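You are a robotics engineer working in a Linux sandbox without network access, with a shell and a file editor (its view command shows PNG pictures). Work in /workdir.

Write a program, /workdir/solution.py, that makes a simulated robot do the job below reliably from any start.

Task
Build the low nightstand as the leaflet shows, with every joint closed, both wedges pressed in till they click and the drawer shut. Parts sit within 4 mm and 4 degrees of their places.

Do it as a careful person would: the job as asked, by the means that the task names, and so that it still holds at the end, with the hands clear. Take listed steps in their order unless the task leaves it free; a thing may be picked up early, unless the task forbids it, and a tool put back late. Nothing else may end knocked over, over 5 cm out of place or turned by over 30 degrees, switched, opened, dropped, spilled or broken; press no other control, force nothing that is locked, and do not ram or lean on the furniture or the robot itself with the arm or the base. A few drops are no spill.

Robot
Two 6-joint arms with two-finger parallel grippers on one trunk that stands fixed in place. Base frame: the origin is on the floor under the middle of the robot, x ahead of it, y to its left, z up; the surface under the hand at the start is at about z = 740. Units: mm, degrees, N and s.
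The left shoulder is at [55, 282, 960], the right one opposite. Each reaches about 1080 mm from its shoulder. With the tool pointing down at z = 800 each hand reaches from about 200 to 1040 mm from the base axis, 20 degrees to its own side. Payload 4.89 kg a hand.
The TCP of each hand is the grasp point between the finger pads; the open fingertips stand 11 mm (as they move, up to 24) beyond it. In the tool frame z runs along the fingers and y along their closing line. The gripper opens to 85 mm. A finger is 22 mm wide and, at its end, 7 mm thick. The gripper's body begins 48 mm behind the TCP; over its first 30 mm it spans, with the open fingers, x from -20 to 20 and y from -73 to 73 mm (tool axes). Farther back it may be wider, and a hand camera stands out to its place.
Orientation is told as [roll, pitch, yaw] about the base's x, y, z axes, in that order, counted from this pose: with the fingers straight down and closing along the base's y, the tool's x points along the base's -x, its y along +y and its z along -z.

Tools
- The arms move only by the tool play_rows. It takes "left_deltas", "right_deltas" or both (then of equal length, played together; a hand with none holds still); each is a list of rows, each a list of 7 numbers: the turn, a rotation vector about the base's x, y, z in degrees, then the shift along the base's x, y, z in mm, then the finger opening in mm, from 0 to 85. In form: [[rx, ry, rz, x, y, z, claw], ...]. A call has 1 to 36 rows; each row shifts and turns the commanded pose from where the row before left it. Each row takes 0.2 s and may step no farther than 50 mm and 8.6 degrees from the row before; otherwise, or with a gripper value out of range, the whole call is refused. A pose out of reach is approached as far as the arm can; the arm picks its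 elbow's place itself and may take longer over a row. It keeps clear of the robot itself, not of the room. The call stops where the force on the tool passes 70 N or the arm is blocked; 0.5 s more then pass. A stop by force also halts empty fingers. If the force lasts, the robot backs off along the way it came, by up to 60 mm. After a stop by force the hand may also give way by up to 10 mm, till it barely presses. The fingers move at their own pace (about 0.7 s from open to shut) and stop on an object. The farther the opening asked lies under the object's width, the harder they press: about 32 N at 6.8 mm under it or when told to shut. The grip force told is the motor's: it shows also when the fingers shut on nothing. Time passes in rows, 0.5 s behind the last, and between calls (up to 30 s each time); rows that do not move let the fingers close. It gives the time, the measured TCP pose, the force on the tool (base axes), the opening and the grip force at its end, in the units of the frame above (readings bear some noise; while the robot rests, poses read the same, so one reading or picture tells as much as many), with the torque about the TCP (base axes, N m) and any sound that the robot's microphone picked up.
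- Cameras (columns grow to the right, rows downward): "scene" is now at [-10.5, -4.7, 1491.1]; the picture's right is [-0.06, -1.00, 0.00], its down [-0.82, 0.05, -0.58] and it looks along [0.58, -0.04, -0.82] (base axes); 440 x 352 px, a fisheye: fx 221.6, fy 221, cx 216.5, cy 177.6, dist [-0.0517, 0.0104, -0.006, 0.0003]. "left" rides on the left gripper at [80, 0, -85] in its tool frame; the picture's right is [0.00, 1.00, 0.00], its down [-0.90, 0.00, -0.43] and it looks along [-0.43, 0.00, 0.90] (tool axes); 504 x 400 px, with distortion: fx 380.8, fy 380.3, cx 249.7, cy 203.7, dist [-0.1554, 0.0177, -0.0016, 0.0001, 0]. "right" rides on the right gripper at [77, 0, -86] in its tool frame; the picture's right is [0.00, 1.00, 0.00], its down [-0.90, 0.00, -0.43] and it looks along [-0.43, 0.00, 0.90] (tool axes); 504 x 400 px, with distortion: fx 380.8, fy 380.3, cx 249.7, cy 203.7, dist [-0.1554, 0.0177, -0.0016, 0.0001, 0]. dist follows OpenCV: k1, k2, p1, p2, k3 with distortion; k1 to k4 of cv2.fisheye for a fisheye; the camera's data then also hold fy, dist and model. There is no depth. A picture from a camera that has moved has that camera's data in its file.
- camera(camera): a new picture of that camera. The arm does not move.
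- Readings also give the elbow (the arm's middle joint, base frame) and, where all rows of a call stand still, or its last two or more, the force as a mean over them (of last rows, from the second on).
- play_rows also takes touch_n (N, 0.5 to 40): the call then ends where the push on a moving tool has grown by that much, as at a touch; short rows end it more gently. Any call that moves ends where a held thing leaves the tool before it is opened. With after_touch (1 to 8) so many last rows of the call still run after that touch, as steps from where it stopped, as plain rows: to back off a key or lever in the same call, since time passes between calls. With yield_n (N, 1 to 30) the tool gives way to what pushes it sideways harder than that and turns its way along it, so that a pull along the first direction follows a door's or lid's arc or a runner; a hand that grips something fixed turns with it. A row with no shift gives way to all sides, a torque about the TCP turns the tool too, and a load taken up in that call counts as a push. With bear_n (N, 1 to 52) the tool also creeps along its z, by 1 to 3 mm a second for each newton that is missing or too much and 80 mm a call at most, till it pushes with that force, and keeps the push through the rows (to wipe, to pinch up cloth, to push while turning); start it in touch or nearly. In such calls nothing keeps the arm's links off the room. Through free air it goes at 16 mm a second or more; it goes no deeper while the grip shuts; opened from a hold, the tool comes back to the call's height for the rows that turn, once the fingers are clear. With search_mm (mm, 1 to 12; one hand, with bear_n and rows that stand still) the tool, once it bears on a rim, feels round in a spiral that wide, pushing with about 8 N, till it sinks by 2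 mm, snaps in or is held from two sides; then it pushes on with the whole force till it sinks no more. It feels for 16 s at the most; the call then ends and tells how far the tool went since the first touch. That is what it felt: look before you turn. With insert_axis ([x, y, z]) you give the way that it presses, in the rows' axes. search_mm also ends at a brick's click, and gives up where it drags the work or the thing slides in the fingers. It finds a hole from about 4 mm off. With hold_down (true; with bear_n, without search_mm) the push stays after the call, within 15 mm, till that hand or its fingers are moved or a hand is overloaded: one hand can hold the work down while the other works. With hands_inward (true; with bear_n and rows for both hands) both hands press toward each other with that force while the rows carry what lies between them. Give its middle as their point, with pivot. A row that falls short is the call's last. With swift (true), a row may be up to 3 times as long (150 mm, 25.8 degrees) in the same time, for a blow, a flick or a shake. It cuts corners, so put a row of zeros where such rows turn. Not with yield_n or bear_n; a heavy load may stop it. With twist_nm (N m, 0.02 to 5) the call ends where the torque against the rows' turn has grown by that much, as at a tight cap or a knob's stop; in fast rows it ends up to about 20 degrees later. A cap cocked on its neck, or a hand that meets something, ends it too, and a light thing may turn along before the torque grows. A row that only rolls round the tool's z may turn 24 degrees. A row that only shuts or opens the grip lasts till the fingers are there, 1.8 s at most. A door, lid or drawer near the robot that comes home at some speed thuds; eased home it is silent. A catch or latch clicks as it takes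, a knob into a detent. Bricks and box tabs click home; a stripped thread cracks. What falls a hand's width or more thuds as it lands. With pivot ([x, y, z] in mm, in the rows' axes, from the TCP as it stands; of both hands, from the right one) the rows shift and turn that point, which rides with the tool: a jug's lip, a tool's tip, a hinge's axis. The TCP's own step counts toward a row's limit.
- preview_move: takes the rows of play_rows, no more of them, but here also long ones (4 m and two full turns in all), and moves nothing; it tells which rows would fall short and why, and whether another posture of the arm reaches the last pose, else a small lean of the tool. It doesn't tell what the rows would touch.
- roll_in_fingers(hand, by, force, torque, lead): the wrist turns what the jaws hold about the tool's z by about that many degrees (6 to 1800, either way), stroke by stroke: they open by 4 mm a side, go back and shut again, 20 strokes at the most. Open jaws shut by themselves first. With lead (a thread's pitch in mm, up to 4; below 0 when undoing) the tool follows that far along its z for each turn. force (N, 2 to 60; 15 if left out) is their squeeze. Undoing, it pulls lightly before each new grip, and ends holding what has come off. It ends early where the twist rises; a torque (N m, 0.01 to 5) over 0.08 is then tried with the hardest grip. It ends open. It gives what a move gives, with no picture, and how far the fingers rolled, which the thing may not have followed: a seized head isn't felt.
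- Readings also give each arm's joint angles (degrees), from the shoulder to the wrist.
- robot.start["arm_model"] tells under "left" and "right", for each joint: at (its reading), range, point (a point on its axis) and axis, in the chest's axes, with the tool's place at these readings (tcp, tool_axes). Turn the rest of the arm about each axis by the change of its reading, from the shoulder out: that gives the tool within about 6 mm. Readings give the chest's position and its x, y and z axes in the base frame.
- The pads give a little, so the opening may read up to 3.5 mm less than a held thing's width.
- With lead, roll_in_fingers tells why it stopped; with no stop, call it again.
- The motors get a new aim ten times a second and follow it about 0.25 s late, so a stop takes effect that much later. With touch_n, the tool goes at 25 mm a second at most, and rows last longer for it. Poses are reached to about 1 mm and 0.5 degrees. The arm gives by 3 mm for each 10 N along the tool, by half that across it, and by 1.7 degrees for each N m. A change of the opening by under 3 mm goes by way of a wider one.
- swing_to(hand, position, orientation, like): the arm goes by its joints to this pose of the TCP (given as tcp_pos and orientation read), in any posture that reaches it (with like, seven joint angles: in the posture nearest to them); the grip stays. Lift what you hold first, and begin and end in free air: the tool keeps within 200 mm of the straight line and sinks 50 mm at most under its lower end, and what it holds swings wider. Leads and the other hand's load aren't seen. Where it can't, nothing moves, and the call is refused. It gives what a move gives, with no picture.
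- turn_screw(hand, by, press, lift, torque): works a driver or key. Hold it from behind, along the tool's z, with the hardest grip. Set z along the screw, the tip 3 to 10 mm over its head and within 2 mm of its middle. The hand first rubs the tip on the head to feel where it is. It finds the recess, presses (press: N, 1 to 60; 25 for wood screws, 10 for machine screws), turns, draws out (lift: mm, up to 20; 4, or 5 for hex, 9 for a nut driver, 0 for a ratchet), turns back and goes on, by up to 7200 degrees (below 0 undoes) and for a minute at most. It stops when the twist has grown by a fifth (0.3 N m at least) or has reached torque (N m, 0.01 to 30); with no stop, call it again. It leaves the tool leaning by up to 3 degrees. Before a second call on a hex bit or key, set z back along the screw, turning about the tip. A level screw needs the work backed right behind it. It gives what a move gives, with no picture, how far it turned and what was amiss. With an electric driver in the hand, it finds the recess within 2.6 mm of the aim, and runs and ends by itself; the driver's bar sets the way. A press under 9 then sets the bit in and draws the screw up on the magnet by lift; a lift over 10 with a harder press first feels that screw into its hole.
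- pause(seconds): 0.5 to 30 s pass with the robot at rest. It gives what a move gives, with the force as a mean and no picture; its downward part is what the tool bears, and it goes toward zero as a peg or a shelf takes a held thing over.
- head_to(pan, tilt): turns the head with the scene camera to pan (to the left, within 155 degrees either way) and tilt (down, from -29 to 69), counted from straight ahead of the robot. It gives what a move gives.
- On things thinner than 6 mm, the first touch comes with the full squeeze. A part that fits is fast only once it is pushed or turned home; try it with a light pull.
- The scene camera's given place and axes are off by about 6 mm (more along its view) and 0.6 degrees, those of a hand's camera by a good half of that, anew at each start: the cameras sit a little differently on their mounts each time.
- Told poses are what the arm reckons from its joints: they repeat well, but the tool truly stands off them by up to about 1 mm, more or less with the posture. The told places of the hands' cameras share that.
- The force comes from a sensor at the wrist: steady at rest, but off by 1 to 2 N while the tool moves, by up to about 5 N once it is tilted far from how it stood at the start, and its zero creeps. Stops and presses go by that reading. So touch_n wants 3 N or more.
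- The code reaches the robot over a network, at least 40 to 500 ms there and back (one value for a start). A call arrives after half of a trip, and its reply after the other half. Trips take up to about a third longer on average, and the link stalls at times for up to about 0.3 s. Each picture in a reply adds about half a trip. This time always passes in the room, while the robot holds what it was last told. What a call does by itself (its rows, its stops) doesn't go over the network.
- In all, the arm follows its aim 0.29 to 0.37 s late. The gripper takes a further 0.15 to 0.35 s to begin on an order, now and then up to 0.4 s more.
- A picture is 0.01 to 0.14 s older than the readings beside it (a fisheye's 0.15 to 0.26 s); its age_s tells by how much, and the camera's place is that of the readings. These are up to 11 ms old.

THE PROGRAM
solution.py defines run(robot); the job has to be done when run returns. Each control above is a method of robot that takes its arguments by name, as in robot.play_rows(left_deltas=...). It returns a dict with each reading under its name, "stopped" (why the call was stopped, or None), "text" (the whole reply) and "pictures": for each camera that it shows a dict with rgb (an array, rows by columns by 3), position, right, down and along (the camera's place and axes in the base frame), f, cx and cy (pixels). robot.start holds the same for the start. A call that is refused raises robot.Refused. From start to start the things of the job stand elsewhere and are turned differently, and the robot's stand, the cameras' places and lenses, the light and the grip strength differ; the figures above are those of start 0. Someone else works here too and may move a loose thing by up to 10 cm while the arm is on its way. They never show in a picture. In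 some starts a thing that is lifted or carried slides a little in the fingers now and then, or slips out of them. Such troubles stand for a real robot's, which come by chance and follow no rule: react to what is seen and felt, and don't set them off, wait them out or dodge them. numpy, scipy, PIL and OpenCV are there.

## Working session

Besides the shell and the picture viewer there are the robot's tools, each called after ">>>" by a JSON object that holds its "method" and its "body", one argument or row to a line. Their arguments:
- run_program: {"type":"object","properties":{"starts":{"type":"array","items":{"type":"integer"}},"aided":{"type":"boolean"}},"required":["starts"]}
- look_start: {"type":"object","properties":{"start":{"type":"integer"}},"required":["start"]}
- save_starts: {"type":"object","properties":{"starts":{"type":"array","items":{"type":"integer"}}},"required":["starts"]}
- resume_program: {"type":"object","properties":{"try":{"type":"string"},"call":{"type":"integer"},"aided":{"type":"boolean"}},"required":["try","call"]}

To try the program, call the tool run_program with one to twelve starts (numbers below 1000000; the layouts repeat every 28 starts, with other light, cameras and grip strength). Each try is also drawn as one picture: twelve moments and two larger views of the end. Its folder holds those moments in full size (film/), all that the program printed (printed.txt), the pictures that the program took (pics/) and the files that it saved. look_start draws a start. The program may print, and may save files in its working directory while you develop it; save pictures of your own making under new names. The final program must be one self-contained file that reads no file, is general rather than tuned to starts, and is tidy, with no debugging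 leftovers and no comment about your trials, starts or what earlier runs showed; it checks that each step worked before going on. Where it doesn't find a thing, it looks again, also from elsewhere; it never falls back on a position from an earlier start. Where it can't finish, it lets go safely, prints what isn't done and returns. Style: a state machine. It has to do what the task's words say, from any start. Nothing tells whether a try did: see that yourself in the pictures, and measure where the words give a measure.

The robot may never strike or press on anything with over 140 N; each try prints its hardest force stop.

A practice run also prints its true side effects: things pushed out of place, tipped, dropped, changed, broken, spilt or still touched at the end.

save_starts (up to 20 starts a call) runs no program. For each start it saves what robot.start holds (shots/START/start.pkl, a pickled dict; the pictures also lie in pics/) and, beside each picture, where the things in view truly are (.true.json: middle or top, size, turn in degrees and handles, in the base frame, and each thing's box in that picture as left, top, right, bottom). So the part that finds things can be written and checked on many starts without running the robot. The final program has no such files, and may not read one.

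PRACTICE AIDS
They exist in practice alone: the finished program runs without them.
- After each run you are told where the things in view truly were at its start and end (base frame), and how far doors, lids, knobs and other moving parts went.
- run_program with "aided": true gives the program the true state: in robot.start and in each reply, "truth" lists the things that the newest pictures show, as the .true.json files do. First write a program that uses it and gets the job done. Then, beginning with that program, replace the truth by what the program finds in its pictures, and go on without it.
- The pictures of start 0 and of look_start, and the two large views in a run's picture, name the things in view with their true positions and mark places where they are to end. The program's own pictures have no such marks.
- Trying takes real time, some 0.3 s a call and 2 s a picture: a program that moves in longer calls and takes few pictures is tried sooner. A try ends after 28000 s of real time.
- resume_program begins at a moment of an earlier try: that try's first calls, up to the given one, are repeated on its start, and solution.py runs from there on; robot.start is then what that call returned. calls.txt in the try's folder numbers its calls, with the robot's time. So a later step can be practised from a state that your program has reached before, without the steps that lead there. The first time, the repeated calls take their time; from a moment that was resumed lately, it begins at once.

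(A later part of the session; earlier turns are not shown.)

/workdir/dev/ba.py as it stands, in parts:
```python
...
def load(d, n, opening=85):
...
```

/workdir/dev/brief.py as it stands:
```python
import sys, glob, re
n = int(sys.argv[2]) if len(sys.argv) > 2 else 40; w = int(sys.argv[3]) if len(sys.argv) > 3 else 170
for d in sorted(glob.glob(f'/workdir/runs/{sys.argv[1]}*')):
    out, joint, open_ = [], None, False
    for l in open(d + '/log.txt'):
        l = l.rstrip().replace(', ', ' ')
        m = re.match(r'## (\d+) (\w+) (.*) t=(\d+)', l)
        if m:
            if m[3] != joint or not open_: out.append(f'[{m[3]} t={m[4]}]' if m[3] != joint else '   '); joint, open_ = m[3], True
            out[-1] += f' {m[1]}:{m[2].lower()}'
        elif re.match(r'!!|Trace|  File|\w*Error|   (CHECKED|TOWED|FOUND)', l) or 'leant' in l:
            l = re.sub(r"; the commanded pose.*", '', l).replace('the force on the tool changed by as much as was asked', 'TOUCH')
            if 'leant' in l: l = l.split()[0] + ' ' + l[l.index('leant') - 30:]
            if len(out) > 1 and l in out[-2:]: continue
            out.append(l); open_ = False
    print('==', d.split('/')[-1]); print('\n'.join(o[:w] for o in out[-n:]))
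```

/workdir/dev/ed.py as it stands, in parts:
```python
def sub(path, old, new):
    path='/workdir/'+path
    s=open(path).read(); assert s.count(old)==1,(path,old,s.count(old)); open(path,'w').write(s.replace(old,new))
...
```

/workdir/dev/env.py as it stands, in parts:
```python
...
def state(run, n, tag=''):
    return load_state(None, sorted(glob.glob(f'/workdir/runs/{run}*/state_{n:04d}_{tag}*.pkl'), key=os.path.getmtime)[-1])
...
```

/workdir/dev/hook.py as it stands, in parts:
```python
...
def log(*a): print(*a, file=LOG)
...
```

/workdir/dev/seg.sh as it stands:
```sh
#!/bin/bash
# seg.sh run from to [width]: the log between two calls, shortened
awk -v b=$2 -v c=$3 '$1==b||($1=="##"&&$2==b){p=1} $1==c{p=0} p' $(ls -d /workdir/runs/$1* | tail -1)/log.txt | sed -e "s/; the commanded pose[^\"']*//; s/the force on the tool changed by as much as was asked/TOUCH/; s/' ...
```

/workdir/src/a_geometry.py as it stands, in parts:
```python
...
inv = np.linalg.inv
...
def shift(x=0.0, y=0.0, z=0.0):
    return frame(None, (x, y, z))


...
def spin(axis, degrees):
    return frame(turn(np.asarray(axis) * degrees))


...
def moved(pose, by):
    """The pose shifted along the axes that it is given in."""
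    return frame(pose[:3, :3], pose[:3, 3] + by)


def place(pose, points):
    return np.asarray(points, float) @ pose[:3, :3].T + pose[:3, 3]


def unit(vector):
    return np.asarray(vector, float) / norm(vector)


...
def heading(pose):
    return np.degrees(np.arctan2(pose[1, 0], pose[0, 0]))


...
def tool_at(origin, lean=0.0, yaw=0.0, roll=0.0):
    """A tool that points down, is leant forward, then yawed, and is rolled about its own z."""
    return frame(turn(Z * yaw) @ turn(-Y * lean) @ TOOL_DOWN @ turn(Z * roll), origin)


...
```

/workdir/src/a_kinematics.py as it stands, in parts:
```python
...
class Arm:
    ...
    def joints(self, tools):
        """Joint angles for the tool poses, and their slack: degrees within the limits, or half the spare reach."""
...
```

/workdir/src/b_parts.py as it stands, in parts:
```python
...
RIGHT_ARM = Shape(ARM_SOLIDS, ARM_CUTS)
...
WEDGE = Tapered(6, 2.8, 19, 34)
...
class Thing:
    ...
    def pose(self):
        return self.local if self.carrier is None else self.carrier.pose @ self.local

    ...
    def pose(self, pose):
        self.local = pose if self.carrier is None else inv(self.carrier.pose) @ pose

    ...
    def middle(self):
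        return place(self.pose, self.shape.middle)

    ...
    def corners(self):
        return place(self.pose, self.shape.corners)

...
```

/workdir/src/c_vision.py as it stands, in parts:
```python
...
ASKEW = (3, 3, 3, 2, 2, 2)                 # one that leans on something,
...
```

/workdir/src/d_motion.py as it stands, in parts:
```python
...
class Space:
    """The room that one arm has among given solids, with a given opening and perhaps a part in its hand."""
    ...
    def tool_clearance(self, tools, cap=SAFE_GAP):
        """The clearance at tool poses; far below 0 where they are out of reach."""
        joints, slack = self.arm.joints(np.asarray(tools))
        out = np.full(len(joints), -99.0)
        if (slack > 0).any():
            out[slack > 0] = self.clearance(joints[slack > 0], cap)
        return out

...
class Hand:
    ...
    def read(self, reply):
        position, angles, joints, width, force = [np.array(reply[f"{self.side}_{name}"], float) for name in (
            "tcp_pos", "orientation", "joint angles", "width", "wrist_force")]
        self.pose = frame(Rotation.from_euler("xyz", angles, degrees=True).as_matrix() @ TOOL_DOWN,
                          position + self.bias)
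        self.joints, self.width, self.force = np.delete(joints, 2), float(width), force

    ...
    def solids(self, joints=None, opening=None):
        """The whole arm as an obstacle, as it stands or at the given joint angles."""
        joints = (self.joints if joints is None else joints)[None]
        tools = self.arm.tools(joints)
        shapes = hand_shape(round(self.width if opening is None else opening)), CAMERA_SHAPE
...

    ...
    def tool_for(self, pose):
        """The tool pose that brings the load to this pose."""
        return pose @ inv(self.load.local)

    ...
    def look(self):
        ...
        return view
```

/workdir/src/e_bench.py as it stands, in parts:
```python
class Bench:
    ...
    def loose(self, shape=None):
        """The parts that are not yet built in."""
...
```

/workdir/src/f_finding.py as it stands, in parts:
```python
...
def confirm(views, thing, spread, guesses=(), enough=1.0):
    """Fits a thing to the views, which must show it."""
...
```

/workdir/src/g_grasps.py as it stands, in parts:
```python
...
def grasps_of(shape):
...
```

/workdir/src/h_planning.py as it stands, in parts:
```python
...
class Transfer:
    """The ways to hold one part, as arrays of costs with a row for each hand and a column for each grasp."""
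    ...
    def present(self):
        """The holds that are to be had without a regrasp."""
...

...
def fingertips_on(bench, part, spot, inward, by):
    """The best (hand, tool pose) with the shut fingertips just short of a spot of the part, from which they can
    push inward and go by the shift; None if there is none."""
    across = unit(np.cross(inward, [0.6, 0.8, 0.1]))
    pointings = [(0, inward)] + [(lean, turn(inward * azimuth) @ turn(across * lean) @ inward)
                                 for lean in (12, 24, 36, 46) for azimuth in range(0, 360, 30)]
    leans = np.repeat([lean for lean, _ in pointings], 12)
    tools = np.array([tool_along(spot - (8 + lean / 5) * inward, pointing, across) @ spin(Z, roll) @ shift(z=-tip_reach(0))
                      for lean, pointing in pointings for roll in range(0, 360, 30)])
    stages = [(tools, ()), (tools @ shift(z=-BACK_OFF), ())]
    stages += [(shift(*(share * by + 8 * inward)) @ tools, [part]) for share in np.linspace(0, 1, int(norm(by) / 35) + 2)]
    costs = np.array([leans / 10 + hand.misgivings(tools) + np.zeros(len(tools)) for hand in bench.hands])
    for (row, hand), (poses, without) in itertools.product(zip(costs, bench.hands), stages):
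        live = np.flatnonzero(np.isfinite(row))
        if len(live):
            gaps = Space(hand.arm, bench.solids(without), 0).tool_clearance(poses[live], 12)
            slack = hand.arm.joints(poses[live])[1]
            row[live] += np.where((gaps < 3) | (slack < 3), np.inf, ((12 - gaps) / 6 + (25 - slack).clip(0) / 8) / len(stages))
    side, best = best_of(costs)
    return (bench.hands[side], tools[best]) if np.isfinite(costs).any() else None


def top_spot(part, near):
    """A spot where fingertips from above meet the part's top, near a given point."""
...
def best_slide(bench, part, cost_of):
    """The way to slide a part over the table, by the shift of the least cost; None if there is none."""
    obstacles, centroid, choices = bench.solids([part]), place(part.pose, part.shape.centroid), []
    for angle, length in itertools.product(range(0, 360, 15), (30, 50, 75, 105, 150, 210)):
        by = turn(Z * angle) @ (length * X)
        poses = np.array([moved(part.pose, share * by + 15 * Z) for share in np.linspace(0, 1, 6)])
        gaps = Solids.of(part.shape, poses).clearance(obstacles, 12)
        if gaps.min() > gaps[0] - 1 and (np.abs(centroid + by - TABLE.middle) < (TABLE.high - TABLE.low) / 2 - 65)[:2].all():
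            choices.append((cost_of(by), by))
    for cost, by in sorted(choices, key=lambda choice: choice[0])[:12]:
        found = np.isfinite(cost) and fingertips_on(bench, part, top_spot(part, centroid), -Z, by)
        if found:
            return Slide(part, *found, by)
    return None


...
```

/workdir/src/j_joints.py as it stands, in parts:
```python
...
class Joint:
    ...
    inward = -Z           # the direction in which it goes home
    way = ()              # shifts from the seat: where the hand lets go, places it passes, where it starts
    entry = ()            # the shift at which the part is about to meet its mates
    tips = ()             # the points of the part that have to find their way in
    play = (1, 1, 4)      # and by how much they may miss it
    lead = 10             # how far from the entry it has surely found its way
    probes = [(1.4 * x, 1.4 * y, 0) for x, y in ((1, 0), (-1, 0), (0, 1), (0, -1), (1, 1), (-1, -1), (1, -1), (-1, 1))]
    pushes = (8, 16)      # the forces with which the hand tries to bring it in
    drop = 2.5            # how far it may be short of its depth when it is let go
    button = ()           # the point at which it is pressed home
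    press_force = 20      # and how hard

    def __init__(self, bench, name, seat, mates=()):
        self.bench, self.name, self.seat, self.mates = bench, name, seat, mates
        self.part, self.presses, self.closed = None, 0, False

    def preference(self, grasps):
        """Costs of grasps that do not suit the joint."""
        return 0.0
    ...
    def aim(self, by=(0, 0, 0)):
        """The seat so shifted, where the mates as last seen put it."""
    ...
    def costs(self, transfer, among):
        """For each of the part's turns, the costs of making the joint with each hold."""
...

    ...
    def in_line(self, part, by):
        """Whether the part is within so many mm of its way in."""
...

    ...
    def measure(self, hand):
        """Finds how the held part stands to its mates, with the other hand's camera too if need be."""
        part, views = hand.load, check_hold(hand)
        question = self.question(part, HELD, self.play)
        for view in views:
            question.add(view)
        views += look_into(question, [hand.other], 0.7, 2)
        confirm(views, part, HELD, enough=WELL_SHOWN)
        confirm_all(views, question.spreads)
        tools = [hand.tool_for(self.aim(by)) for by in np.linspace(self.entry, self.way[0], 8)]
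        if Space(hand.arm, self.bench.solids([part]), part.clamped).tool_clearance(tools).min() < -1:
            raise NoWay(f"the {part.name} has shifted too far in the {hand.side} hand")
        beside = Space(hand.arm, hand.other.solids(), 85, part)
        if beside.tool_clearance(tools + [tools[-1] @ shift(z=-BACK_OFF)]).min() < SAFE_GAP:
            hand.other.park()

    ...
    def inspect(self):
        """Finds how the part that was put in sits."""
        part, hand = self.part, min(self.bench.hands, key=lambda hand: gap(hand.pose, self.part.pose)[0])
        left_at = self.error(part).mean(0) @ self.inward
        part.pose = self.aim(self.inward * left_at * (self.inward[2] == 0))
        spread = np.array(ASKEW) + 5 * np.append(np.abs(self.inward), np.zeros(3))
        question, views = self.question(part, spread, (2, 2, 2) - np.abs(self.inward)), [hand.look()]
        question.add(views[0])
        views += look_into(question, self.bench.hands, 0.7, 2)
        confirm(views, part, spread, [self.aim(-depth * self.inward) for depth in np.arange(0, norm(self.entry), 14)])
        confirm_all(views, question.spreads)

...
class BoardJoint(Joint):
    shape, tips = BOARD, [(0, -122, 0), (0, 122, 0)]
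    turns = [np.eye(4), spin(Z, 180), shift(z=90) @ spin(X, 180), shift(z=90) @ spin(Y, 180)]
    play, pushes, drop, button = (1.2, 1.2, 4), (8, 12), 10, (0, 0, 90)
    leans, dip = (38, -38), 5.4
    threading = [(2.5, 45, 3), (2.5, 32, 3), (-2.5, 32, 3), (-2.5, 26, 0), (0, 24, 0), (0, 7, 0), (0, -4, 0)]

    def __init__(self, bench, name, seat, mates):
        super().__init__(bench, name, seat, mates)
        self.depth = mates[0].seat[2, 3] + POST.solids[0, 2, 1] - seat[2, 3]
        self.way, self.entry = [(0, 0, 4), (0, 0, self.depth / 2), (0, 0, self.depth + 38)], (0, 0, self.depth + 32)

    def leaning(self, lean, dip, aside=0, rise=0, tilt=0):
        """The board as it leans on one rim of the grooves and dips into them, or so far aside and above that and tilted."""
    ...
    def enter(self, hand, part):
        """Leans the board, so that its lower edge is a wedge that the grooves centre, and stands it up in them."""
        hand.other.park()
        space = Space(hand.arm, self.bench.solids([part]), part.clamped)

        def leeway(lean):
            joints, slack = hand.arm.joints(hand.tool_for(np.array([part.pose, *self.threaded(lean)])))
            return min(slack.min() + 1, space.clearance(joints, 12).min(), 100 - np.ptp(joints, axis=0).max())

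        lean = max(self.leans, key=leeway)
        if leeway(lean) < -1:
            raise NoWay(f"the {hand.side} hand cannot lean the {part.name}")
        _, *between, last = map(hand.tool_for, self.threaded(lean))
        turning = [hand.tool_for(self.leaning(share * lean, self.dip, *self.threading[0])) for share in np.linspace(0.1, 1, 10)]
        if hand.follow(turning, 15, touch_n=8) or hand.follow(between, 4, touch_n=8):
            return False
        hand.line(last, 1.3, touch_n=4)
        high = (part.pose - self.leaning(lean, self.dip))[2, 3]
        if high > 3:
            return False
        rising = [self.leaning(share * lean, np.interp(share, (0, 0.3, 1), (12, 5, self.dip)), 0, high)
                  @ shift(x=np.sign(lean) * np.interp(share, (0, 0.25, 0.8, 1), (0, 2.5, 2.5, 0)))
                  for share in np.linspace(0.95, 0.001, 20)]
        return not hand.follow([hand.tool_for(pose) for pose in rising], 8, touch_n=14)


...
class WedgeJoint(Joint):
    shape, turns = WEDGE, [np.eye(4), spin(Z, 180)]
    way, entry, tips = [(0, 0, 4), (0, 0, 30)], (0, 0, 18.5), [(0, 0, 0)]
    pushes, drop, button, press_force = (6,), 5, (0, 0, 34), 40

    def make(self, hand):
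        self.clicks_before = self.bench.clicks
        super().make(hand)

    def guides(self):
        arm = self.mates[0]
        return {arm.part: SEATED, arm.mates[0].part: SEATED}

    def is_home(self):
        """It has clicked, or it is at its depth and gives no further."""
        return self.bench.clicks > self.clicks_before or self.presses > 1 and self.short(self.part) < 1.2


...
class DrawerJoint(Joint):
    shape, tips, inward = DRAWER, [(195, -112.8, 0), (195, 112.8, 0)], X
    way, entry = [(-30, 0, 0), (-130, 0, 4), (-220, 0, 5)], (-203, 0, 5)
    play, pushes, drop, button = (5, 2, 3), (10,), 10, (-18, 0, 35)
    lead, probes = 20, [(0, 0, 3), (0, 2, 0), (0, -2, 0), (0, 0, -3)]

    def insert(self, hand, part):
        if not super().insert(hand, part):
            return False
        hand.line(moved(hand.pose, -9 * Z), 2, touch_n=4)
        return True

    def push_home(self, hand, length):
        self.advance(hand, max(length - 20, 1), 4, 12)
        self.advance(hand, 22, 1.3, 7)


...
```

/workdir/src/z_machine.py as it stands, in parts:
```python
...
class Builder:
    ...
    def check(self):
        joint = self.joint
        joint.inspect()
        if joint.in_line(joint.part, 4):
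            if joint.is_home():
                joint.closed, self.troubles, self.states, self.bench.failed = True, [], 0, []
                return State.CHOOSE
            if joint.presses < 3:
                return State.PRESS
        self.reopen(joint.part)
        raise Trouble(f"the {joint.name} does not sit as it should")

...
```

```bash
cd /workdir; cat > /tmp/t.py <<'E'
exec(open('/workdir/dev/env.py').read())
b = state('035_start14', 451, 'FIND'); bench = b.bench; h = bench.right; p = h.load
print('tool in wedge', inv(p.local).round(2))
j = b.joint
for z in range(20, 2, -2):
    print(z, Space(h.arm, bench.solids([p]), p.clamped).tool_clearance([h.tool_for(j.aim((0,0,z)))]))
print([(r.round(1).tolist(), round(s)) for r, s in WEDGE.rests])
g = grasps_of(WEDGE); print(len(g.poses), np.unique(g.widths, return_counts=True))
E
python /tmp/t.py; grep -h "FIT.*moved" runs/035_start*/log.txt | awk '{print}' | python -c "
import sys,re
for l in sys.stdin:
    m=re.search(r'moved \[([^\]]*)\]',l); v=[float(x) for x in m[1].split()]
    if 'share=0.[89]' and max(abs(v[0]),abs(v[2]))>6 and abs(v[1])<1.5 and v[2]!=0 and 'base' not in l: print(l.rstrip()[:140])
" | head -30
```

```text
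tool in wedge [[ -0.    -1.    -0.     0.12]
 [ -0.73  -0.     0.68 -15.7 ]
 [ -0.68   0.    -0.73  32.09]
 [  0.     0.     0.     1.  ]]
20 [12.36]
18 [10.36]
16 [8.36]
14 [6.36]
12 [4.36]
10 [2.36]
8 [0.36]
6 [-1.64]
4 [-3.47]
[([[0.0, -0.0, -1.0], [0.0, 1.0, -0.0], [1.0, 0.0, 0.0]], 58), ([[0.0, 0.0, 1.0], [0.0, 1.0, 0.0], [-1.0, 0.0, 0.0]], 58), ([[1.0, 0.0, 0.0], [0.0, 0.0, -1.0], [0.0, 1.0, 0.0]], 14), ([[1.0, -0.0, 0.0], [0.0, 0.0, 1.0], [-0.0, -1.0, 0.0]], 14), ([[-1.0, 0.0, 0.0], [0.0, 1.0, 0.0], [-0.0, 0.0, -1.0]], 9), ([[1.0, 0.0, 0.0], [0.0, 1.0, 0.0], [0.0, 0.0, 1.0]], 4)]
3052 (array([ 6., 19.]), array([2640,  412]))
   FIT post 2 n=499 share=0.86 moved [20.9 -0.3 -0.6 -0.1  0.   0.1] mine-true [-0.9, -0.3, 0.6] tilt 90
   FIT back board 1 n=89 share=0.97 moved [ 0.5 -0.1 33.4  0.1 -0.1 -0.1] mine-true [25.3, -21.1, 0.0] tilt 90
   FIT back board 1 n=76 share=0.94 moved [-0.1 -0.1  8.3 -0.  -3.1  0.1] mine-true [-3.4, -0.5, -8.3] tilt 2
   FIT back board 1 n=82 share=0.99 moved [-9.   0.1 10.6  0.   0.4  0. ] mine-true [8.8, -11.8, 0.7] tilt 90
   FIT back board 1 n=75 share=0.99 moved [-7.3 -0.2  8.8 -0.   0.3  0.1] mine-true [1.6, 10.2, 0.7] tilt 90
   FIT back board 2 n=217 share=0.85 moved [23.9  0.5 -0.2 -0.1  4.9 -0.1] mine-true [0.1, -1.3, 0.5] tilt 5
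   FIT back board 1 n=94 share=0.95 moved [ 0.1  0.  14.6  0.  -1.5 -0. ] mine-true [12.5, 1.0, -5.0] tilt 0
   FIT back board 1 n=98 share=0.94 moved [-8.5  0.2 24.8 -0.  -0.8 -0.1] mine-true [26.7, 6.8, 1.3] tilt 89
   FIT back board 1 n=126 share=1.00 moved [-10.6   0.6  11.1   0.   -2.   -0.1] mine-true [8.2, 4.9, 9.4] tilt 90
   FIT back board 1 n=68 share=0.79 moved [-13.6  -0.1  -1.6  -0.   -8.7  -0.3] mine-true [-8.8, -0.2, 4.1] tilt 0
   FIT back board 1 n=88 share=1.00 moved [-12.5   0.3  15.8   0.   -0.6  -0.1] mine-true [21.6, -1.2, 1.3] tilt 89
   FIT back board 1 n=137 share=0.93 moved [-14.1   0.3  10.3   0.1  -0.2  -0.2] mine-true [14.9, 2.9, -8.4] tilt 0
   FIT back board 1 n=89 share=0.95 moved [ 0.1 -0.1 14.4  0.  -0.4 -0.1] mine-true [11.4, -7.1, -0.6] tilt 90
   FIT back board 1 n=104 share=0.94 moved [ 0.3 -0.1 19.4 -0.  -1.4  0. ] mine-true [17.1, -5.5, -0.3] tilt 90
   FIT back board 1 n=68 share=1.00 moved [-17.7  -0.1   5.5  -0.    0.7   0. ] mine-true [15.6, 2.1, -0.2] tilt 2
   FIT back board 1 n=73 share=0.99 moved [-36.   -0.1  14.5  -0.1  -0.1  -0.1] mine-true [43.3, 4.0, -4.2] tilt 0
   FIT back board 1 n=90 share=0.96 moved [-0.9 -0.1 12.8 -0.  -4.4  0. ] mine-true [0.6, -14.7, 0.1] tilt 90
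   FIT back board 2 n=235 share=0.65 moved [10.4 -0.1 -0.2  0.1  4.  -0.5] mine-true [-1.0, 0.9, -0.1] tilt 4
   FIT back board 1 n=92 share=0.96 moved [-0.3  0.1 13.4 -0.1 -4.2  0.2] mine-true [14.2, 1.0, 0.5] tilt 0
   FIT back board 1 n=86 share=0.94 moved [ 0.2 -0.3 18.9 -0.  -1.   0.1] mine-true [13.9, -11.5, -0.3] tilt 89
   FIT back board 1 n=78 share=0.98 moved [-13.1  -0.2  10.4  -0.   -0.2   0.2] mine-true [2.2, 18.2, 0.3] tilt 90
   FIT wedge 1 n=7 share=0.90 moved [-7.8 -0.  -3.   0.   1.4 -0. ] mine-true [2.2, 0.5, -0.1] tilt 2
   FIT wedge 2 n=23 share=0.83 moved [-6.2  0.  -5.   0.  -1.4 -0. ] mine-true [0.6, 0.2, 0.5] tilt 2
   FIT post 1 n=108 share=0.75 moved [-7.8 -0.4 -6.1 -0.  -4.3  0.1] mine-true [1.1, 16.8, -0.5] tilt 2
   FIT back board 1 n=88 share=1.00 moved [-6.8  0.1  4.7 -0.  -0.2  0. ] mine-true [8.8, 0.8, 1.6] tilt 0
   FIT back board 1 n=100 share=0.99 moved [-7.6 -0.1  5.9  0.1 -0.5 -0.1] mine-true [7.8, -14.6, -0.1] tilt 90
   FIT back board 1 n=99 share=0.96 moved [-1.2 -0.  16.2 -0.1 -1.2  0.1] mine-true [12.7, 0.6, -8.3] tilt 0
   FIT back board 1 n=86 share=0.96 moved [-0.2 -0.1 11.7 -0.  -1.   0.1] mine-true [12.6, -0.1, -0.9] tilt 0
   FIT back board 1 n=88 share=0.95 moved [-0.5 -0.4 10.9 -0.1 -1.4  0.2] mine-true [6.1, -7.7, 0.2] tilt 90
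   FIT back board 1 n=134 share=0.90 moved [-71.2  -0.    8.3  -0.1  -1.4  -0. ] mine-true [-97.5, -8.7, -9.4] tilt 7
```

```bash
cd /workdir; cat > /tmp/t2.py <<'E'
exec(open('/workdir/dev/env.py').read())
b = state('035_start2', 322, 'CHOOSE'); bench = b.bench
for t in bench.things: print(t.name, t.middle.round(), round(heading(t.pose)))
p = bench.loose(RIGHT_ARM)[0]; print(p.pose.round(2), p.corners.min(0), p.corners.max(0))
t0 = time.time(); tr = Transfer(bench, p); pr = tr.present(); print('present', np.isfinite(pr).sum(1), pr.min(1), time.time() - t0)
j = [j for j in b.joints if j.shape is RIGHT_ARM][0]
c = j.costs(tr, tr.any); print('joint', np.isfinite(c).sum(), c.min())
t0 = time.time(); s = best_slide(bench, p, tr.slide_cost); print(s, time.time() - t0)
print(top_spot(p, place(p.pose, p.shape.centroid)), place(p.pose, p.shape.centroid))
E
python /tmp/t2.py; python dev/brief.py 035_start2 12 200
```

```text
base [ 812. -307.  759.] -84
wedge block [ 753. -110.  750.] 0
left side arm [ 937. -300. 1021.] -84
right side arm [1094. -555.  765.] 84
post [ 955. -400.  910.] 96
post [ 691. -430.  911.] -84
top panel [900. 247. 861.] 160
drawer [919. 409. 790.] -95
back board [ 825. -414.  912.] -84
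back board [ 824. -415. 1002.] -84
back board [ 824. -416.  823.] -84
wedge [753. -80. 765.] 0
wedge [ 753. -140.  765.] 1
rack [901. 172. 754.] 0
[[   0.11    0.      0.99 1130.71]
 [   0.99    0.     -0.11 -458.24]
 [  -0.      1.     -0.    756.99]
 [   0.      0.      0.      1.  ]] [1027.05 -676.02  739.99] [1160.21 -443.33  790.  ]
present [0 0] [inf inf] 1.6380934715270996
joint 329 5.172620147309888e-11
None 1.2204139232635498
[1084.91 -567.43  756.  ] [1093.91 -567.43  755.78]
== 035_start2
    478:find
   FOUND base [ 812. -306.  759.] mine-true [-0.1 -0.5 0.0] tilt 0 8.8s
    498:find
   FOUND right side arm [1093. -555.  765.] mine-true [-0.6 -0.8 -0.0] tilt 90 1.2s
    504:find
!! TROUBLE 504 PLAN there is no way to get the right side arm to its place
    504:find
   FOUND base [ 812. -306.  759.] mine-true [-0.2 -0.3 0.0] tilt 0 9.0s
    524:find
   FOUND right side arm [1094. -555.  765.] mine-true [-0.5 -0.9 0.0] tilt 90 1.2s
    530:find
!! TROUBLE 530 PLAN there is no way to get the right side arm to its place
```

```bash
cd /workdir; cat > /tmp/t2.py <<'E'
exec(open('/workdir/dev/env.py').read())
b = state('035_start2', 322, 'CHOOSE'); bench = b.bench
p = bench.loose(RIGHT_ARM)[0]; p0 = p.pose; all_things = list(bench.things); furn = list(bench.furniture)
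by = np.array([-50., 0, 0])
for name, things, f in (('all', all_things, furn), ('no backdrop', all_things, furn[:1]), ('no stand', [t for t in all_things if t.carrier is not bench.base], furn)):
    bench.things, bench.furniture = things, f
    for dx, dy in ((0, 0), (-20, 0), (-40, 0), (-70, 0), (-100, 0), (0, -40), (-40, -40), (0, -80), (-150, -30)):
        p.pose = moved(p0, (dx, dy, 0))
        pr = Transfer(bench, p).present()
        fo = fingertips_on(bench, p, top_spot(p, place(p.pose, p.shape.centroid)), -Z, by)
        print(name, dx, dy, np.isfinite(pr).sum(), pr.min().round(1), fo and fo[1][:3, 2])
E
python /tmp/t2.py; python - <<'E'
import json,glob
for d in sorted(glob.glob('/workdir/shots/*'), key=lambda d:int(d.split('/')[-1])):
    ts={}
    for f in glob.glob(d+'/pics/*.true.json'):
        j=json.load(open(f)); j=j if isinstance(j,list) else j.get('things',j)
        for t in j:
            if 'arm' in t['name']: ts[t['name']]=[round(x) for x in t['centre'][:2]]
    print(d.split('/')[-1], ts)
E
```

```text
all 0 0 0 inf None
all -20 0 0 inf [ 0.4  -0.05 -0.91]
all -40 0 0 inf [ 0.4  -0.05 -0.91]
all -70 0 0 inf [ 0.4  -0.05 -0.91]
all -100 0 0 inf [ 0.21 -0.02 -0.98]
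all 0 -40 0 inf None
all -40 -40 0 inf [ 0.4  -0.05 -0.91]
all 0 -80 0 inf None
all -150 -30 0 inf [ 0.  0. -1.]
no backdrop 0 0 0 inf None
no backdrop -20 0 0 inf [ 0.4  -0.05 -0.91]
no backdrop -40 0 0 inf [ 0.4  -0.05 -0.91]
no backdrop -70 0 0 inf [ 0.4  -0.05 -0.91]
no backdrop -100 0 0 inf [ 0.21 -0.02 -0.98]
no backdrop 0 -40 0 inf None
no backdrop -40 -40 0 inf [ 0.4  -0.05 -0.91]
no backdrop 0 -80 0 inf None
no backdrop -150 -30 0 inf [ 0.  0. -1.]
no stand 0 0 0 inf None
no stand -20 0 0 inf [ 0.4  -0.05 -0.91]
no stand -40 0 0 inf [ 0.4  -0.05 -0.91]
no stand -70 0 0 inf [ 0.4  -0.05 -0.91]
no stand -100 0 0 inf [ 0.21 -0.02 -0.98]
no stand 0 -40 0 inf None
no stand -40 -40 0 inf [ 0.4  -0.05 -0.91]
no stand 0 -80 0 inf None
no stand -150 -30 0 inf [ 0.  0. -1.]
0 {'left side arm': [781, -579], 'right side arm': [951, -552]}
1 {'left side arm': [780, -553], 'right side arm': [944, -587]}
2 {'left side arm': [789, -572], 'right side arm': [1094, -554]}
3 {'left side arm': [788, -560], 'right side arm': [943, -592]}
4 {'left side arm': [802, -547], 'right side arm': [1025, -554]}
5 {'left side arm': [793, -556], 'right side arm': [1036, -569]}
6 {'left side arm': [807, -555], 'right side arm': [1072, -564]}
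7 {'left side arm': [796, -579], 'right side arm': [996, -548]}
8 {'left side arm': [817, -575], 'right side arm': [973, -557]}
9 {'left side arm': [817, -564], 'right side arm': [1022, -562]}
10 {'left side arm': [808, -565], 'right side arm': [1032, -559]}
11 {'left side arm': [778, -582], 'right side arm': [1008, -554]}
12 {'left side arm': [808, -560], 'right side arm': [990, -586]}
13 {'left side arm': [777, -550], 'right side arm': [924, -604]}
14 {'left side arm': [796, -568], 'right side arm': [991, -560]}
15 {'left side arm': [789, -565], 'right side arm': [972, -590]}
16 {'left side arm': [786, -595], 'right side arm': [1011, -559]}
17 {'left side arm': [801, -551], 'right side arm': [1077, -574]}
18 {'left side arm': [800, -565], 'right side arm': [1033, -560]}
19 {'left side arm': [795, -584], 'right side arm': [994, -559]}
```

```bash
cd /workdir; cat dev/ed.py; cat > /tmp/e.py <<'E'
exec(open('/workdir/dev/ed.py').read())
# E: more ways to put the fingertips on a part
sub('src/h_planning.py', "for lean in (12, 24, 36, 46) for azimuth", "for lean in (12, 22, 30, 38, 46) for azimuth")
sub('src/h_planning.py', """    for cost, by in sorted(choices, key=lambda choice: choice[0])[:12]:
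        found = np.isfinite(cost) and fingertips_on(bench, part, top_spot(part, centroid), -Z, by)
""", """    for ahead, (cost, by) in itertools.product((0, 45), sorted(choices, key=lambda choice: choice[0])[:12]):
        found = np.isfinite(cost) and fingertips_on(bench, part, top_spot(part, centroid + ahead * unit(by)), -Z, by)
""")
# D
sub('src/j_joints.py', "if high > 3:", "if high > 6:")
# A
sub('src/j_joints.py', """    drop = 2.5            # how far it may be short of its depth when it is let go
""", """    drop = 2.5            # how far it may be short of its depth when it is let go
    leeway = (3, 3, 8, 2, 2, 2)   # how far from its seat it may then be
""")
sub('src/j_joints.py', """        spread = np.array(ASKEW) + 5 * np.append(np.abs(self.inward), np.zeros(3))
        question, views = self.question(part, spread, (2, 2, 2) - np.abs(self.inward)), [hand.look()]
""", """        question, views = self.question(part, self.leeway, (2, 2, 2) - np.abs(self.inward)), [hand.look()]
""")
sub('src/j_joints.py', "confirm(views, part, spread, [self.aim(-depth", "confirm(views, part, self.leeway, [self.aim(-depth")
sub('src/j_joints.py', """    leans, dip = (38, -38), 5.4
""", """    leeway, leans, dip = (0.6, 0.1, 8, 1, 0.3, 0.2), (38, -38), 5.4
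""")
sub('src/j_joints.py', """        def leeway(lean):""", """        def ease(lean):""")
sub('src/j_joints.py', """        lean = max(self.leans, key=leeway)
        if leeway(lean) < -1:""", """        lean = max(self.leans, key=ease)
        if ease(lean) < -1:""")
sub('src/j_joints.py', """    lead, probes = 20, [(0, 0, 3)""", """    leeway, lead, probes = (8, 3, 3, 2, 2, 2), 20, [(0, 0, 3)""")
# F
sub('src/j_joints.py', "np.linspace(self.entry, self.way[0], 8)]", "np.linspace(self.entry, self.way[0] - self.drop * self.inward, 8)]")
sub('src/j_joints.py', "part.clamped).tool_clearance(tools).min() < -1:", "part.clamped).tool_clearance(tools).min() < 0:")
sub('src/j_joints.py', "pushes, drop, button, press_force = (6,), 5,", "pushes, drop, button, press_force = (6,), 7,")
sub('src/z_machine.py', "if joint.in_line(joint.part, 4):", "if joint.in_line(joint.part, 6.5):")
E
python /tmp/e.py; cat > /tmp/t2.py <<'E'
exec(open('/workdir/dev/env.py').read())
b = state('035_start2', 322, 'CHOOSE'); bench = b.bench
p = bench.loose(RIGHT_ARM)[0]; p0 = p.pose
for dx, dy, yaw in ((0, 0, 0), (30, 0, 0), (60, 0, 0), (0, -80, 0), (40, -60, 20), (0, 0, -20), (-20, 60, 0)):
    p.pose = shift(*p0[:3,3]) @ shift(dx, dy, 0) @ spin(Z, yaw) @ shift(*-p0[:3,3]) @ p0
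    for k in range(4):
        if np.isfinite(Transfer(bench, p).present()).any(): print('  liftable'); break
        t0 = time.time(); s = best_slide(bench, p, Transfer(bench, p).slide_cost)
        print(dx, dy, yaw, p.middle.round(), s and (s.by.round(), s.tool[:3, 2], place(inv(p.pose), place(s.tool, [0,0,32])).round()), round(time.time() - t0))
        if not s: break
        p.pose = moved(p.pose, s.by)
E
python /tmp/t2.py
```

```text
def sub(path, old, new):
    path='/workdir/'+path
    s=open(path).read(); assert s.count(old)==1,(path,old,s.count(old)); open(path,'w').write(s.replace(old,new))
def between(path, a, b, new):
    path='/workdir/'+path
    s=open(path).read(); i=s.index(a); j=s.index(b,i) if b else len(s); open(path,'w').write(s[:i]+new+s[j:])
0 0 0 [1094. -555.  765.] (array([-210.,    0.,    0.]), array([ 0.5 , -0.06, -0.87]), array([-114.,    6.,  -29.])) 1
  liftable
30 0 0 [1124. -555.  765.] None 3
60 0 0 [1154. -555.  765.] None 2
0 -80 0 [1094. -635.  765.] None 2
40 -60 20 [1169. -622.  765.] None 1
0 0 -20 [1063. -537.  765.] (array([-150.,    0.,    0.]), array([ 0.37, -0.04, -0.93]), array([-121.,    4.,  -34.])) 1
  liftable
-20 60 0 [1074. -495.  765.] (array([-182., -105.,    0.]), array([ 0.46,  0.2 , -0.87]), array([-112.,    6.,  -30.])) 0
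  liftable
```

```bash
cd /workdir; cat > /tmp/t2.py <<'E'
exec(open('/workdir/dev/env.py').read())
b = state('035_start2', 322, 'CHOOSE'); bench = b.bench
p = bench.loose(RIGHT_ARM)[0]; p0 = p.pose
p.pose = moved(p0, (30, 0, 0)); c = place(p.pose, p.shape.centroid)
for ahead in (0, 45, 60):
    spot = top_spot(p, c - ahead * X); print(ahead, spot)
    for lean in (22, 30, 38, 46, 54):
        tools = np.array([tool_at(spot + (8 + lean / 5) * Z, lean, yaw, roll) @ shift(z=-24.3) for yaw in (-30, 0, 30) for roll in (0, 90, 180, 270)])
        print('  ', lean, bench.right.arm.joints(tools)[1].round(), Space(bench.right.arm, bench.solids(), 0).tool_clearance(tools).round())
E
python /tmp/t2.py
```

```text
0 [1114.91 -567.43  756.  ]
   22 [-29. -29. -29. -29. -26. -26. -26. -26. -35. -35. -35. -35.] [-99. -99. -99. -99. -99. -99. -99. -99. -99. -99. -99. -99.]
   30 [-17. -17. -17. -17. -12. -12. -12. -12. -24. -24. -24. -24.] [-99. -99. -99. -99. -99. -99. -99. -99. -99. -99. -99. -99.]
   38 [ -7.  -7.  -7.  -7.  -1.  -1.  -1.  -1. -15. -15. -15. -15.] [-99. -99. -99. -99. -99. -99. -99. -99. -99. -99. -99. -99.]
   46 [-0. -0. -0. -0.  7.  7.  6.  7. -8. -8. -8. -8.] [-99. -99. -99. -99.  -1.  -7.  -1.  -7. -99. -99. -99. -99.]
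   54 [ 3.  3.  3.  3. 12. 12.  4. 12. -5. -5. -5. -5.] [-13. -13. -13. -13.  -6. -12.  -6. -12. -99. -99. -99. -99.]
45 [1108.91 -585.43  756.  ]
   22 [-27. -27. -27. -27. -24. -24. -24. -24. -34. -34. -34. -34.] [-99. -99. -99. -99. -99. -99. -99. -99. -99. -99. -99. -99.]
   30 [-15. -15. -15. -15. -11. -11. -11. -11. -23. -23. -23. -23.] [-99. -99. -99. -99. -99. -99. -99. -99. -99. -99. -99. -99.]
   38 [ -5.  -5.  -5.  -5.   1.   1.   1.   1. -14. -14. -14. -14.] [-99. -99. -99. -99.   0.  -6.   0.  -6. -99. -99. -99. -99.]
   46 [ 2.  2.  2.  2.  9.  9.  7.  9. -7. -7. -7. -7.] [ -6. -11.  -6. -11.  -4. -10.  -4. -10. -99. -99. -99. -99.]
   54 [ 6.  6.  3.  6. 13. 13.  5. 13. -4. -4. -4. -4.] [-10. -15. -10. -15.  -8. -14.  -8. -14. -99. -99. -99. -99.]
60 [1069.91 -576.43  790.  ]
   22 [ -8.  -8.  -8.  -8.  -5.  -5.  -5.  -5. -15. -15. -15. -15.] [-99. -99. -99. -99. -99. -99. -99. -99. -99. -99. -99. -99.]
   30 [ 5.  5.  5.  5. 10. 10.  9. 10. -3. -3. -3. -3.] [  9.  11.   9.  11.  10.  11.  10.  11. -99. -99. -99. -99.]
   38 [16. 16.  6. 16. 21. 21.  9. 21.  6.  6.  6.  6.] [ 9. 11.  9. 11. 10. 11. 10. 11.  9. 11.  9. 11.]
   46 [23. 23.  5. 23. 29. 29.  7. 29. 14. 14. 14. 14.] [ 2.  2.  2.  2. 10. 12. 10. 12.  9. 11.  9. 11.]
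   54 [26. 26.  3. 26. 28. 28.  5. 28. 18. 18. 18. 18.] [-10. -10. -10. -10.  10.  13.  10.  13.  10.  11.  10.  11.]
```

```bash
cd /workdir; sed -i 's/itertools.product((0, 45), sorted/itertools.product((0, 35, 60), sorted/' src/h_planning.py; python - <<'E'
import glob,re,numpy as np
for d in sorted(glob.glob('/workdir/runs/03[25]_*')):
    st=''; n=0; picks=0
    for l in open(d+'/log.txt'):
        if l.startswith('##'): st=l.strip(); picks+= 'PICK_UP' in l or 'HAND_OVER' in l
        m=re.match(r'(\d+) t=',l)
        if m: n=m[1]
        m=re.search(r'FIT (.*) (\d) n=(\d+) share=(\S+) moved \[([^\]]*)\] mine-true \[([^\]]*)\]',l)
        if m and re.search('PICK|HAND|JOIN|SET',st):
            v=np.array([float(x) for x in m[5].split()]); e=np.array([float(x) for x in m[6].split(',')])
            if np.hypot(v[0],v[2])>5 and abs(v[1])<1.5 and np.abs(e).max()<3.5: print(d[-11:],n,st,m[1],v,e)
    print(d[-11:],'picks',picks)
E
dev/seg.sh 035_start14 26 42 170; dev/seg.sh 035_start14 432 445 170
```

```text
/032_start1 picks 20
/032_start2 115 ## 106 PICK_UP left post t=256 post [-14.3   0.    0.1  -0.   -0.    0.1] [ 0.2  1.5 -0.2]
/032_start2 picks 14
/032_start4 125 ## 117 PICK_UP left post t=278 post [ 6.6  0.2  1.1 -0.1 -0.1  0. ] [ 0.8 -0.5 -0.5]
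/032_start4 141 ## 138 HAND_OVER left post t=350 post [ 1.3  0.1 -5.   0.1 -0.  -0.2] [0.3 3.1 0.7]
/032_start4 picks 23
/032_start5 233 ## 219 HAND_OVER middle back board t=596 back board [-6.2 -0.5  0.4 -0.   0.5  0.1] [ 0.1 -1.1 -1.6]
/032_start5 249 ## 233 JOIN middle back board t=636 back board [  6.    0.2   0.2   0.2 -23.6  -0.1] [-1.1 -0.7 -0.4]
/032_start5 331 ## 326 JOIN top back board t=898 back board [-1.1 -0.8  6.1  0.1 -1.3  0.1] [-1.1 -0.2  0.7]
/032_start5 344 ## 326 JOIN top back board t=898 back board [  5.2   0.3  -0.6   0.1 -19.9  -0.1] [-0.9 -1.2  0.2]
/032_start5 picks 19
/032_start6 139 ## 126 HAND_OVER left post t=349 post [-3.  -0.4  5.7  0.1 -0.3 -0.1] [-0.3  3.   0.8]
/032_start6 319 ## 316 JOIN left side arm t=911 left side arm [ 5.5 -0.2  4.4  0.4  0.7 -0.1] [ 0.4  1.5 -0.6]
/032_start6 321 ## 316 JOIN left side arm t=911 left side arm [ 5.  -0.3  5.2  0.8  0.8 -0.3] [ 0.4  0.6 -0.4]
/032_start6 picks 20
/032_start7 picks 8
/035_start0 127 ## 118 PICK_UP left post t=307 post [20.9 -0.3 -0.6 -0.1  0.   0.1] [-0.9 -0.3  0.6]
/035_start0 270 ## 261 PICK_UP top back board t=769 back board [23.9  0.5 -0.2 -0.1  4.9 -0.1] [ 0.1 -1.3  0.5]
/035_start0 picks 23
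035_start10 picks 22
035_start11 253 ## 248 JOIN middle back board t=744 back board [ 5.  -0.2 -1.6  0.1  7.   0.1] [-0.6  0.3  0.1]
035_start11 picks 10
035_start12 127 ## 124 HAND_OVER left post t=354 post [ 1.5  0.1 -5.4 -0.2  0.5 -0.1] [-0.9  1.   1.8]
035_start12 230 ## 225 JOIN lowest back board t=657 back board [10.4 -0.1 -0.2  0.1  4.  -0.5] [-1.   0.9 -0.1]
035_start12 picks 9
035_start13 picks 9
035_start14 445 ## 441 JOIN right wedge t=1341 wedge [-7.8 -0.  -3.   0.   1.4 -0. ] [ 2.2  0.5 -0.1]
035_start14 447 ## 441 JOIN right wedge t=1341 wedge [-6.2  0.  -5.   0.  -1.4 -0. ] [0.6 0.2 0.5]
035_start14 picks 19
/035_start2 picks 13
/035_start3 223 ## 217 JOIN lowest back board t=653 back board [19.8  0.1  2.  -0.   7.2  0. ] [ 0.2 -1.3 -0.2]
/035_start3 picks 8
/035_start5 61 ## 52 PICK_UP right post t=130 post [ 3.7 -0.8  3.9 -0.   0.1 -0.2] [-0.4 -0.6 -1.7]
/035_start5 171 ## 165 HAND_OVER left post t=437 post [ 5.2 -0.3 -4.5  0.4  0.1  0.3] [-0.7 -0.4  1.6]
/035_start5 picks 9
/035_start7 327 ## 319 PICK_UP top back board t=902 back board [ 5.4  0.2 -0.   0.1  0.4 -0.1] [ 0.  -2.4 -0. ]
/035_start7 558 ## 554 JOIN drawer t=1546 drawer [ 5.3 -0.1  5.5 -0.4 -1.2 -0.1] [1.5 0.7 0.9]
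/035_start7 picks 21
/035_start8 58 ## 50 PICK_UP right post t=132 post [ 6.7 -0.4  4.1 -0.1  0.1 -0.2] [ 1.  -0.  -0.2]
/035_start8 197 ## 189 PICK_UP right post t=418 post [-5.  -0.5 -2.7 -0.3  0.1  0.3] [-0.9  0.3  0.9]
/035_start8 263 ## 255 PICK_UP right post t=561 post [31.8 -0.9 16.6 -0.2 -0.4  0. ] [-1.7 -0.8  0.3]
/035_start8 picks 7
/035_start9 picks 9
26  Rx11 d=[-257.3 -252.5 201.1] c=85 -> [480.7 -599.0 1129.4] [0.2 -0.1 -0.1] F[0.0 -0.7 -1.6] M[0.1 0.01 0.01] w=85.2 g=0.0 
[array([-0.65 -2.6  -1.66 -0.09  0.19  0.31]) array([ 2.2  -1.97 -0.07 -0.    0.35  0.04])] [('base' [926.0 -120.0 759.0]) ('wedge block' [753.0 -110.0 750.0]) ('left sid
   STEP PICK_UP hand 1 w 34.0 cover 0.46 [-20.   0. 133.] [1. 0. 0.] station [ 878. -189.  793.] None 3.9s
## 26 PICK_UP right post
27  Rx15 d=[412.5 289.5 -288.6] c=42 -> [894.2 -310.5 841.3] [0.0 0.4 -1.7] F[0.2 -0.2 -0.7] M[0.02 0.03 -0.01] w=42.5 g=0.1 
   FIT post 1 n=173 share=0.98 moved [ 0.   0.6  0.  -0.  -0.  -0. ] mine-true [-0.6 0.5 0.0] tilt 90
29 T12} Rx9 d=[-0.9 1.4 -66.7] c=42 -> [892.9 -307.5 775.0] [0.0 -0.1 -1.7] F[0.2 -0.6 -0.1] M[0.09 0.04 -0.01] w=42.5 g=0.1 
30  Rx1 d=[0.0 0.0 0.0] c=0 -> [892.9 -307.4 775.1] [0.1 -0.1 -1.7] F[0.4 -0.4 -1.1] M[0.07 -0.18 -0.01] w=34.1 g=35.9 
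31  Rx5 d=[0.0 0.0 40.0] c=0 -> [892.9 -308.2 814.5] [0.0 -0.1 -1.7] F[0.9 -0.8 -0.4] M[0.12 0.14 -0.01] w=0.0 g=18.5 
!! TROUBLE 31 PICK_UP the post slipped out of the right hand
32 T25} Rx6 d=[0.0 0.0 45.0] c=0 -> [892.8 -307.9 814.8] [0.0 0.0 -1.7] F[0.7 -0.8 -0.8] M[0.1 0.11 -0.01] w=0.0 g=26.9 [' 1 : the held thing left the tool']
## 32 FIND right post
33  Rx14 d=[7.3 -48.2 252.0] c=85 -> [899.9 -356.2 1066.7] [-0.1 11.6 97.3] F[0.9 0.0 -1.1] M[-0.02 0.15 -0.04] w=85.2 g=0.0 
35  Rx14 d=[-419.0 -243.1 62.6] c=85 -> [480.3 -599.1 1129.1] [-0.3 -0.5 0.4] F[1.0 -0.8 0.0] M[0.11 0.15 0.0] w=85.2 g=0.1 
36  Lx15 d=[319.4 -469.7 -153.5] c=85 -> [818.4 -89.5 976.7] [0.0 -24.5 -71.2] F[1.7 0.2 0.0] M[-0.05 0.26 -0.07] w=85.2 g=0.0 
38  Lx15 d=[-319.4 469.7 153.8] c=85 -> [498.9 380.5 1130.2] [-0.1 -0.1 -0.1] F[1.0 0.4 0.2] M[-0.06 0.14 0.01] w=85.2 g=0.1 
39  Rx10 d=[324.4 77.5 -153.4] c=85 -> [805.8 -521.7 976.0] [0.6 -24.0 67.3] F[0.2 0.6 0.8] M[-0.14 0.02 0.01] w=85.2 g=0.0 
   FIT post 3 n=617 share=0.81 moved [ 2.5 -8.7  0.   0.   0.  -4.1] mine-true [-0.0 0.7 0.0] tilt 90
   FOUND post [ 896. -318.  755.] mine-true [-0.0 0.7 0.0] tilt 90 2.0s
## 40 FIND right post
   STEP SLIDE post [-101.   27.    0.] [ 0.  0. -1.] 1.3s
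## 40 SLIDE right post
41  Rx7 d=[90.3 204.6 -107.9] c=0 -> [895.8 -316.9 867.9] [-0.2 -0.5 83.2] F[0.2 -0.8 0.2] M[0.11 0.05 0.0] w=0.0 g=29.5 
   FIT wedge 3 n=63 share=0.73 moved [-1.2  0.2 -0.4  0.1 -0.1 -0.7] mine-true [-0.3 0.7 -0.5] tilt 1
   FIT wedge 3 n=63 share=0.74 moved [ 0.  -0.  -0.  -0.1 -0.1 -0.1] mine-true [-0.2 0.5 -0.5] tilt 1
   FIT left side arm 3 n=1671 share=0.70 moved [ 0.   0.1 -0.1 -0.  -0.  -0. ] mine-true [0.2 0.1 -0.6] tilt 1
   FIT post 3 n=320 share=0.72 moved [ 0.   0.2 -0.2 -0.  -0.  -0.2] mine-true [0.1 0.4 -0.1] tilt 1
   FIT wedge 3 n=63 share=0.74 moved [ 0.  -0.  -0.  -0.  -0.  -0.1] mine-true [-0.0 0.5 -0.7] tilt 1
   FIT left side arm 3 n=1666 share=0.70 moved [ 0.  0. -0. -0. -0. -0.] mine-true [0.3 0.2 -0.7] tilt 1
   FIT post 3 n=326 share=0.72 moved [ 0.   0.2 -0.2 -0.  -0.   0. ] mine-true [0.2 0.4 -0.2] tilt 1
   ALL wedge 3 n=63 share=0.74 moved [ 0.2  0.3 -0.3 -0.4 -0.4 -0.5] mine-true [-0.0 0.5 -0.7] tilt 1
   ALL left side arm 3 n=1662 share=0.70 moved [-0.8  0.6 -0.5 -0.1  0.  -0. ] mine-true [0.3 0.3 -0.8] tilt 1
   ALL post 3 n=326 share=0.72 moved [ 0.1  0.7 -0.1  0.  -0.2 -1. ] mine-true [0.1 0.4 0.1] tilt 1
   CHECKED left wedge CHOOSE [[-0.1 -0.2 -0.1]] [-5.   1.  -0.3 -0.3 -0.5 -1.2]
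   STEP PICK_UP hand 1 w 6.0 cover 0.22 [ 0. 17. 42.] [-0.   -0.71 -0.71] station None None 1.5s
## 432 PICK_UP right wedge
433  Lx16 d=[-369.9 504.8 -27.5] c=34 -> [499.0 380.5 1129.9] [0.0 -0.2 -0.1] F[1.2 -0.7 -0.3] M[0.1 0.16 0.04] w=34.1 g=0.1 
434  Rx31 d=[272.4 522.8 -293.7] c=32 -> [752.3 -76.6 835.7] [0.0 -44.7 -88.9] F[-0.2 -0.5 -1.7] M[-0.09 0.06 -0.02] w=31.9 g=0.0 
   FIT wedge 1 n=34 share=0.78 moved [-1.  -1.1  0.  -0.  -0.   0.1] mine-true [-0.9 -1.1 0.0] tilt 0
436 T12} Rx9 d=[0.3 -47.3 -46.5] c=32 -> [753.0 -123.9 789.6] [0.0 -45.2 -88.9] F[-0.8 -0.3 -1.3] M[-0.11 0.02 0.04] w=31.9 g=0.0 
437  Rx1 d=[0.0 0.0 0.0] c=0 -> [752.1 -123.8 789.5] [0.0 -45.2 -88.9] F[-0.6 -0.6 -1.9] M[-0.12 0.03 0.02] w=6.5 g=34.5 
438  Rx5 d=[0.0 0.0 40.0] c=0 -> [752.7 -124.1 829.5] [0.0 -45.2 -88.9] F[-1.1 -1.5 -1.0] M[0.06 -0.03 0.05] w=6.5 g=34.8 
   FIT wedge 1 n=28 share=0.94 moved [-1.   0.1 -0.9 -0.1 -1.2 -0. ] mine-true [-0.7 -2.1 0.7] tilt 1
440  Lx17 d=[47.1 -488.3 -247.7] c=34 -> [545.7 -107.6 882.7] [0.1 -52.7 -8.9] F[0.6 -0.5 2.0] M[0.08 0.31 0.11] w=34.1 g=0.2 
   FIT wedge 2 n=41 share=0.93 moved [-0.9  0.2 -1.8 -0.1 -0.6  0. ] mine-true [-0.8 -0.9 0.9] tilt 1
   STEP JOIN hand 1 w 6.0 cover 0.27 [-0. 16. 40.] [-0.   -0.7  -0.71] station None None 0.9s
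## 441 JOIN right wedge
442  Lx19 d=[-46.6 488.4 247.2] c=34 -> [499.5 380.2 1130.0] [-0.2 -0.1 0.1] F[0.9 -0.3 0.0] M[0.05 0.1 0.02] w=34.1 g=0.0 
443  Rx36 d=[-35.0 -281.7 309.9] c=0 -> [717.7 -405.5 1139.5] [8.8 -38.5 -14.4] F[-0.1 0.3 1.0] M[-0.06 0.15 -0.07] w=6.0 g=34.1 
444  Rx6 d=[-41.5 -24.4 -7.3] c=0 -> [676.2 -430.5 1132.1] [-0.2 -44.7 4.4] F[-1.0 1.0 1.1] M[-0.13 0.1 -0.16] w=6.0 g=34.2 
```

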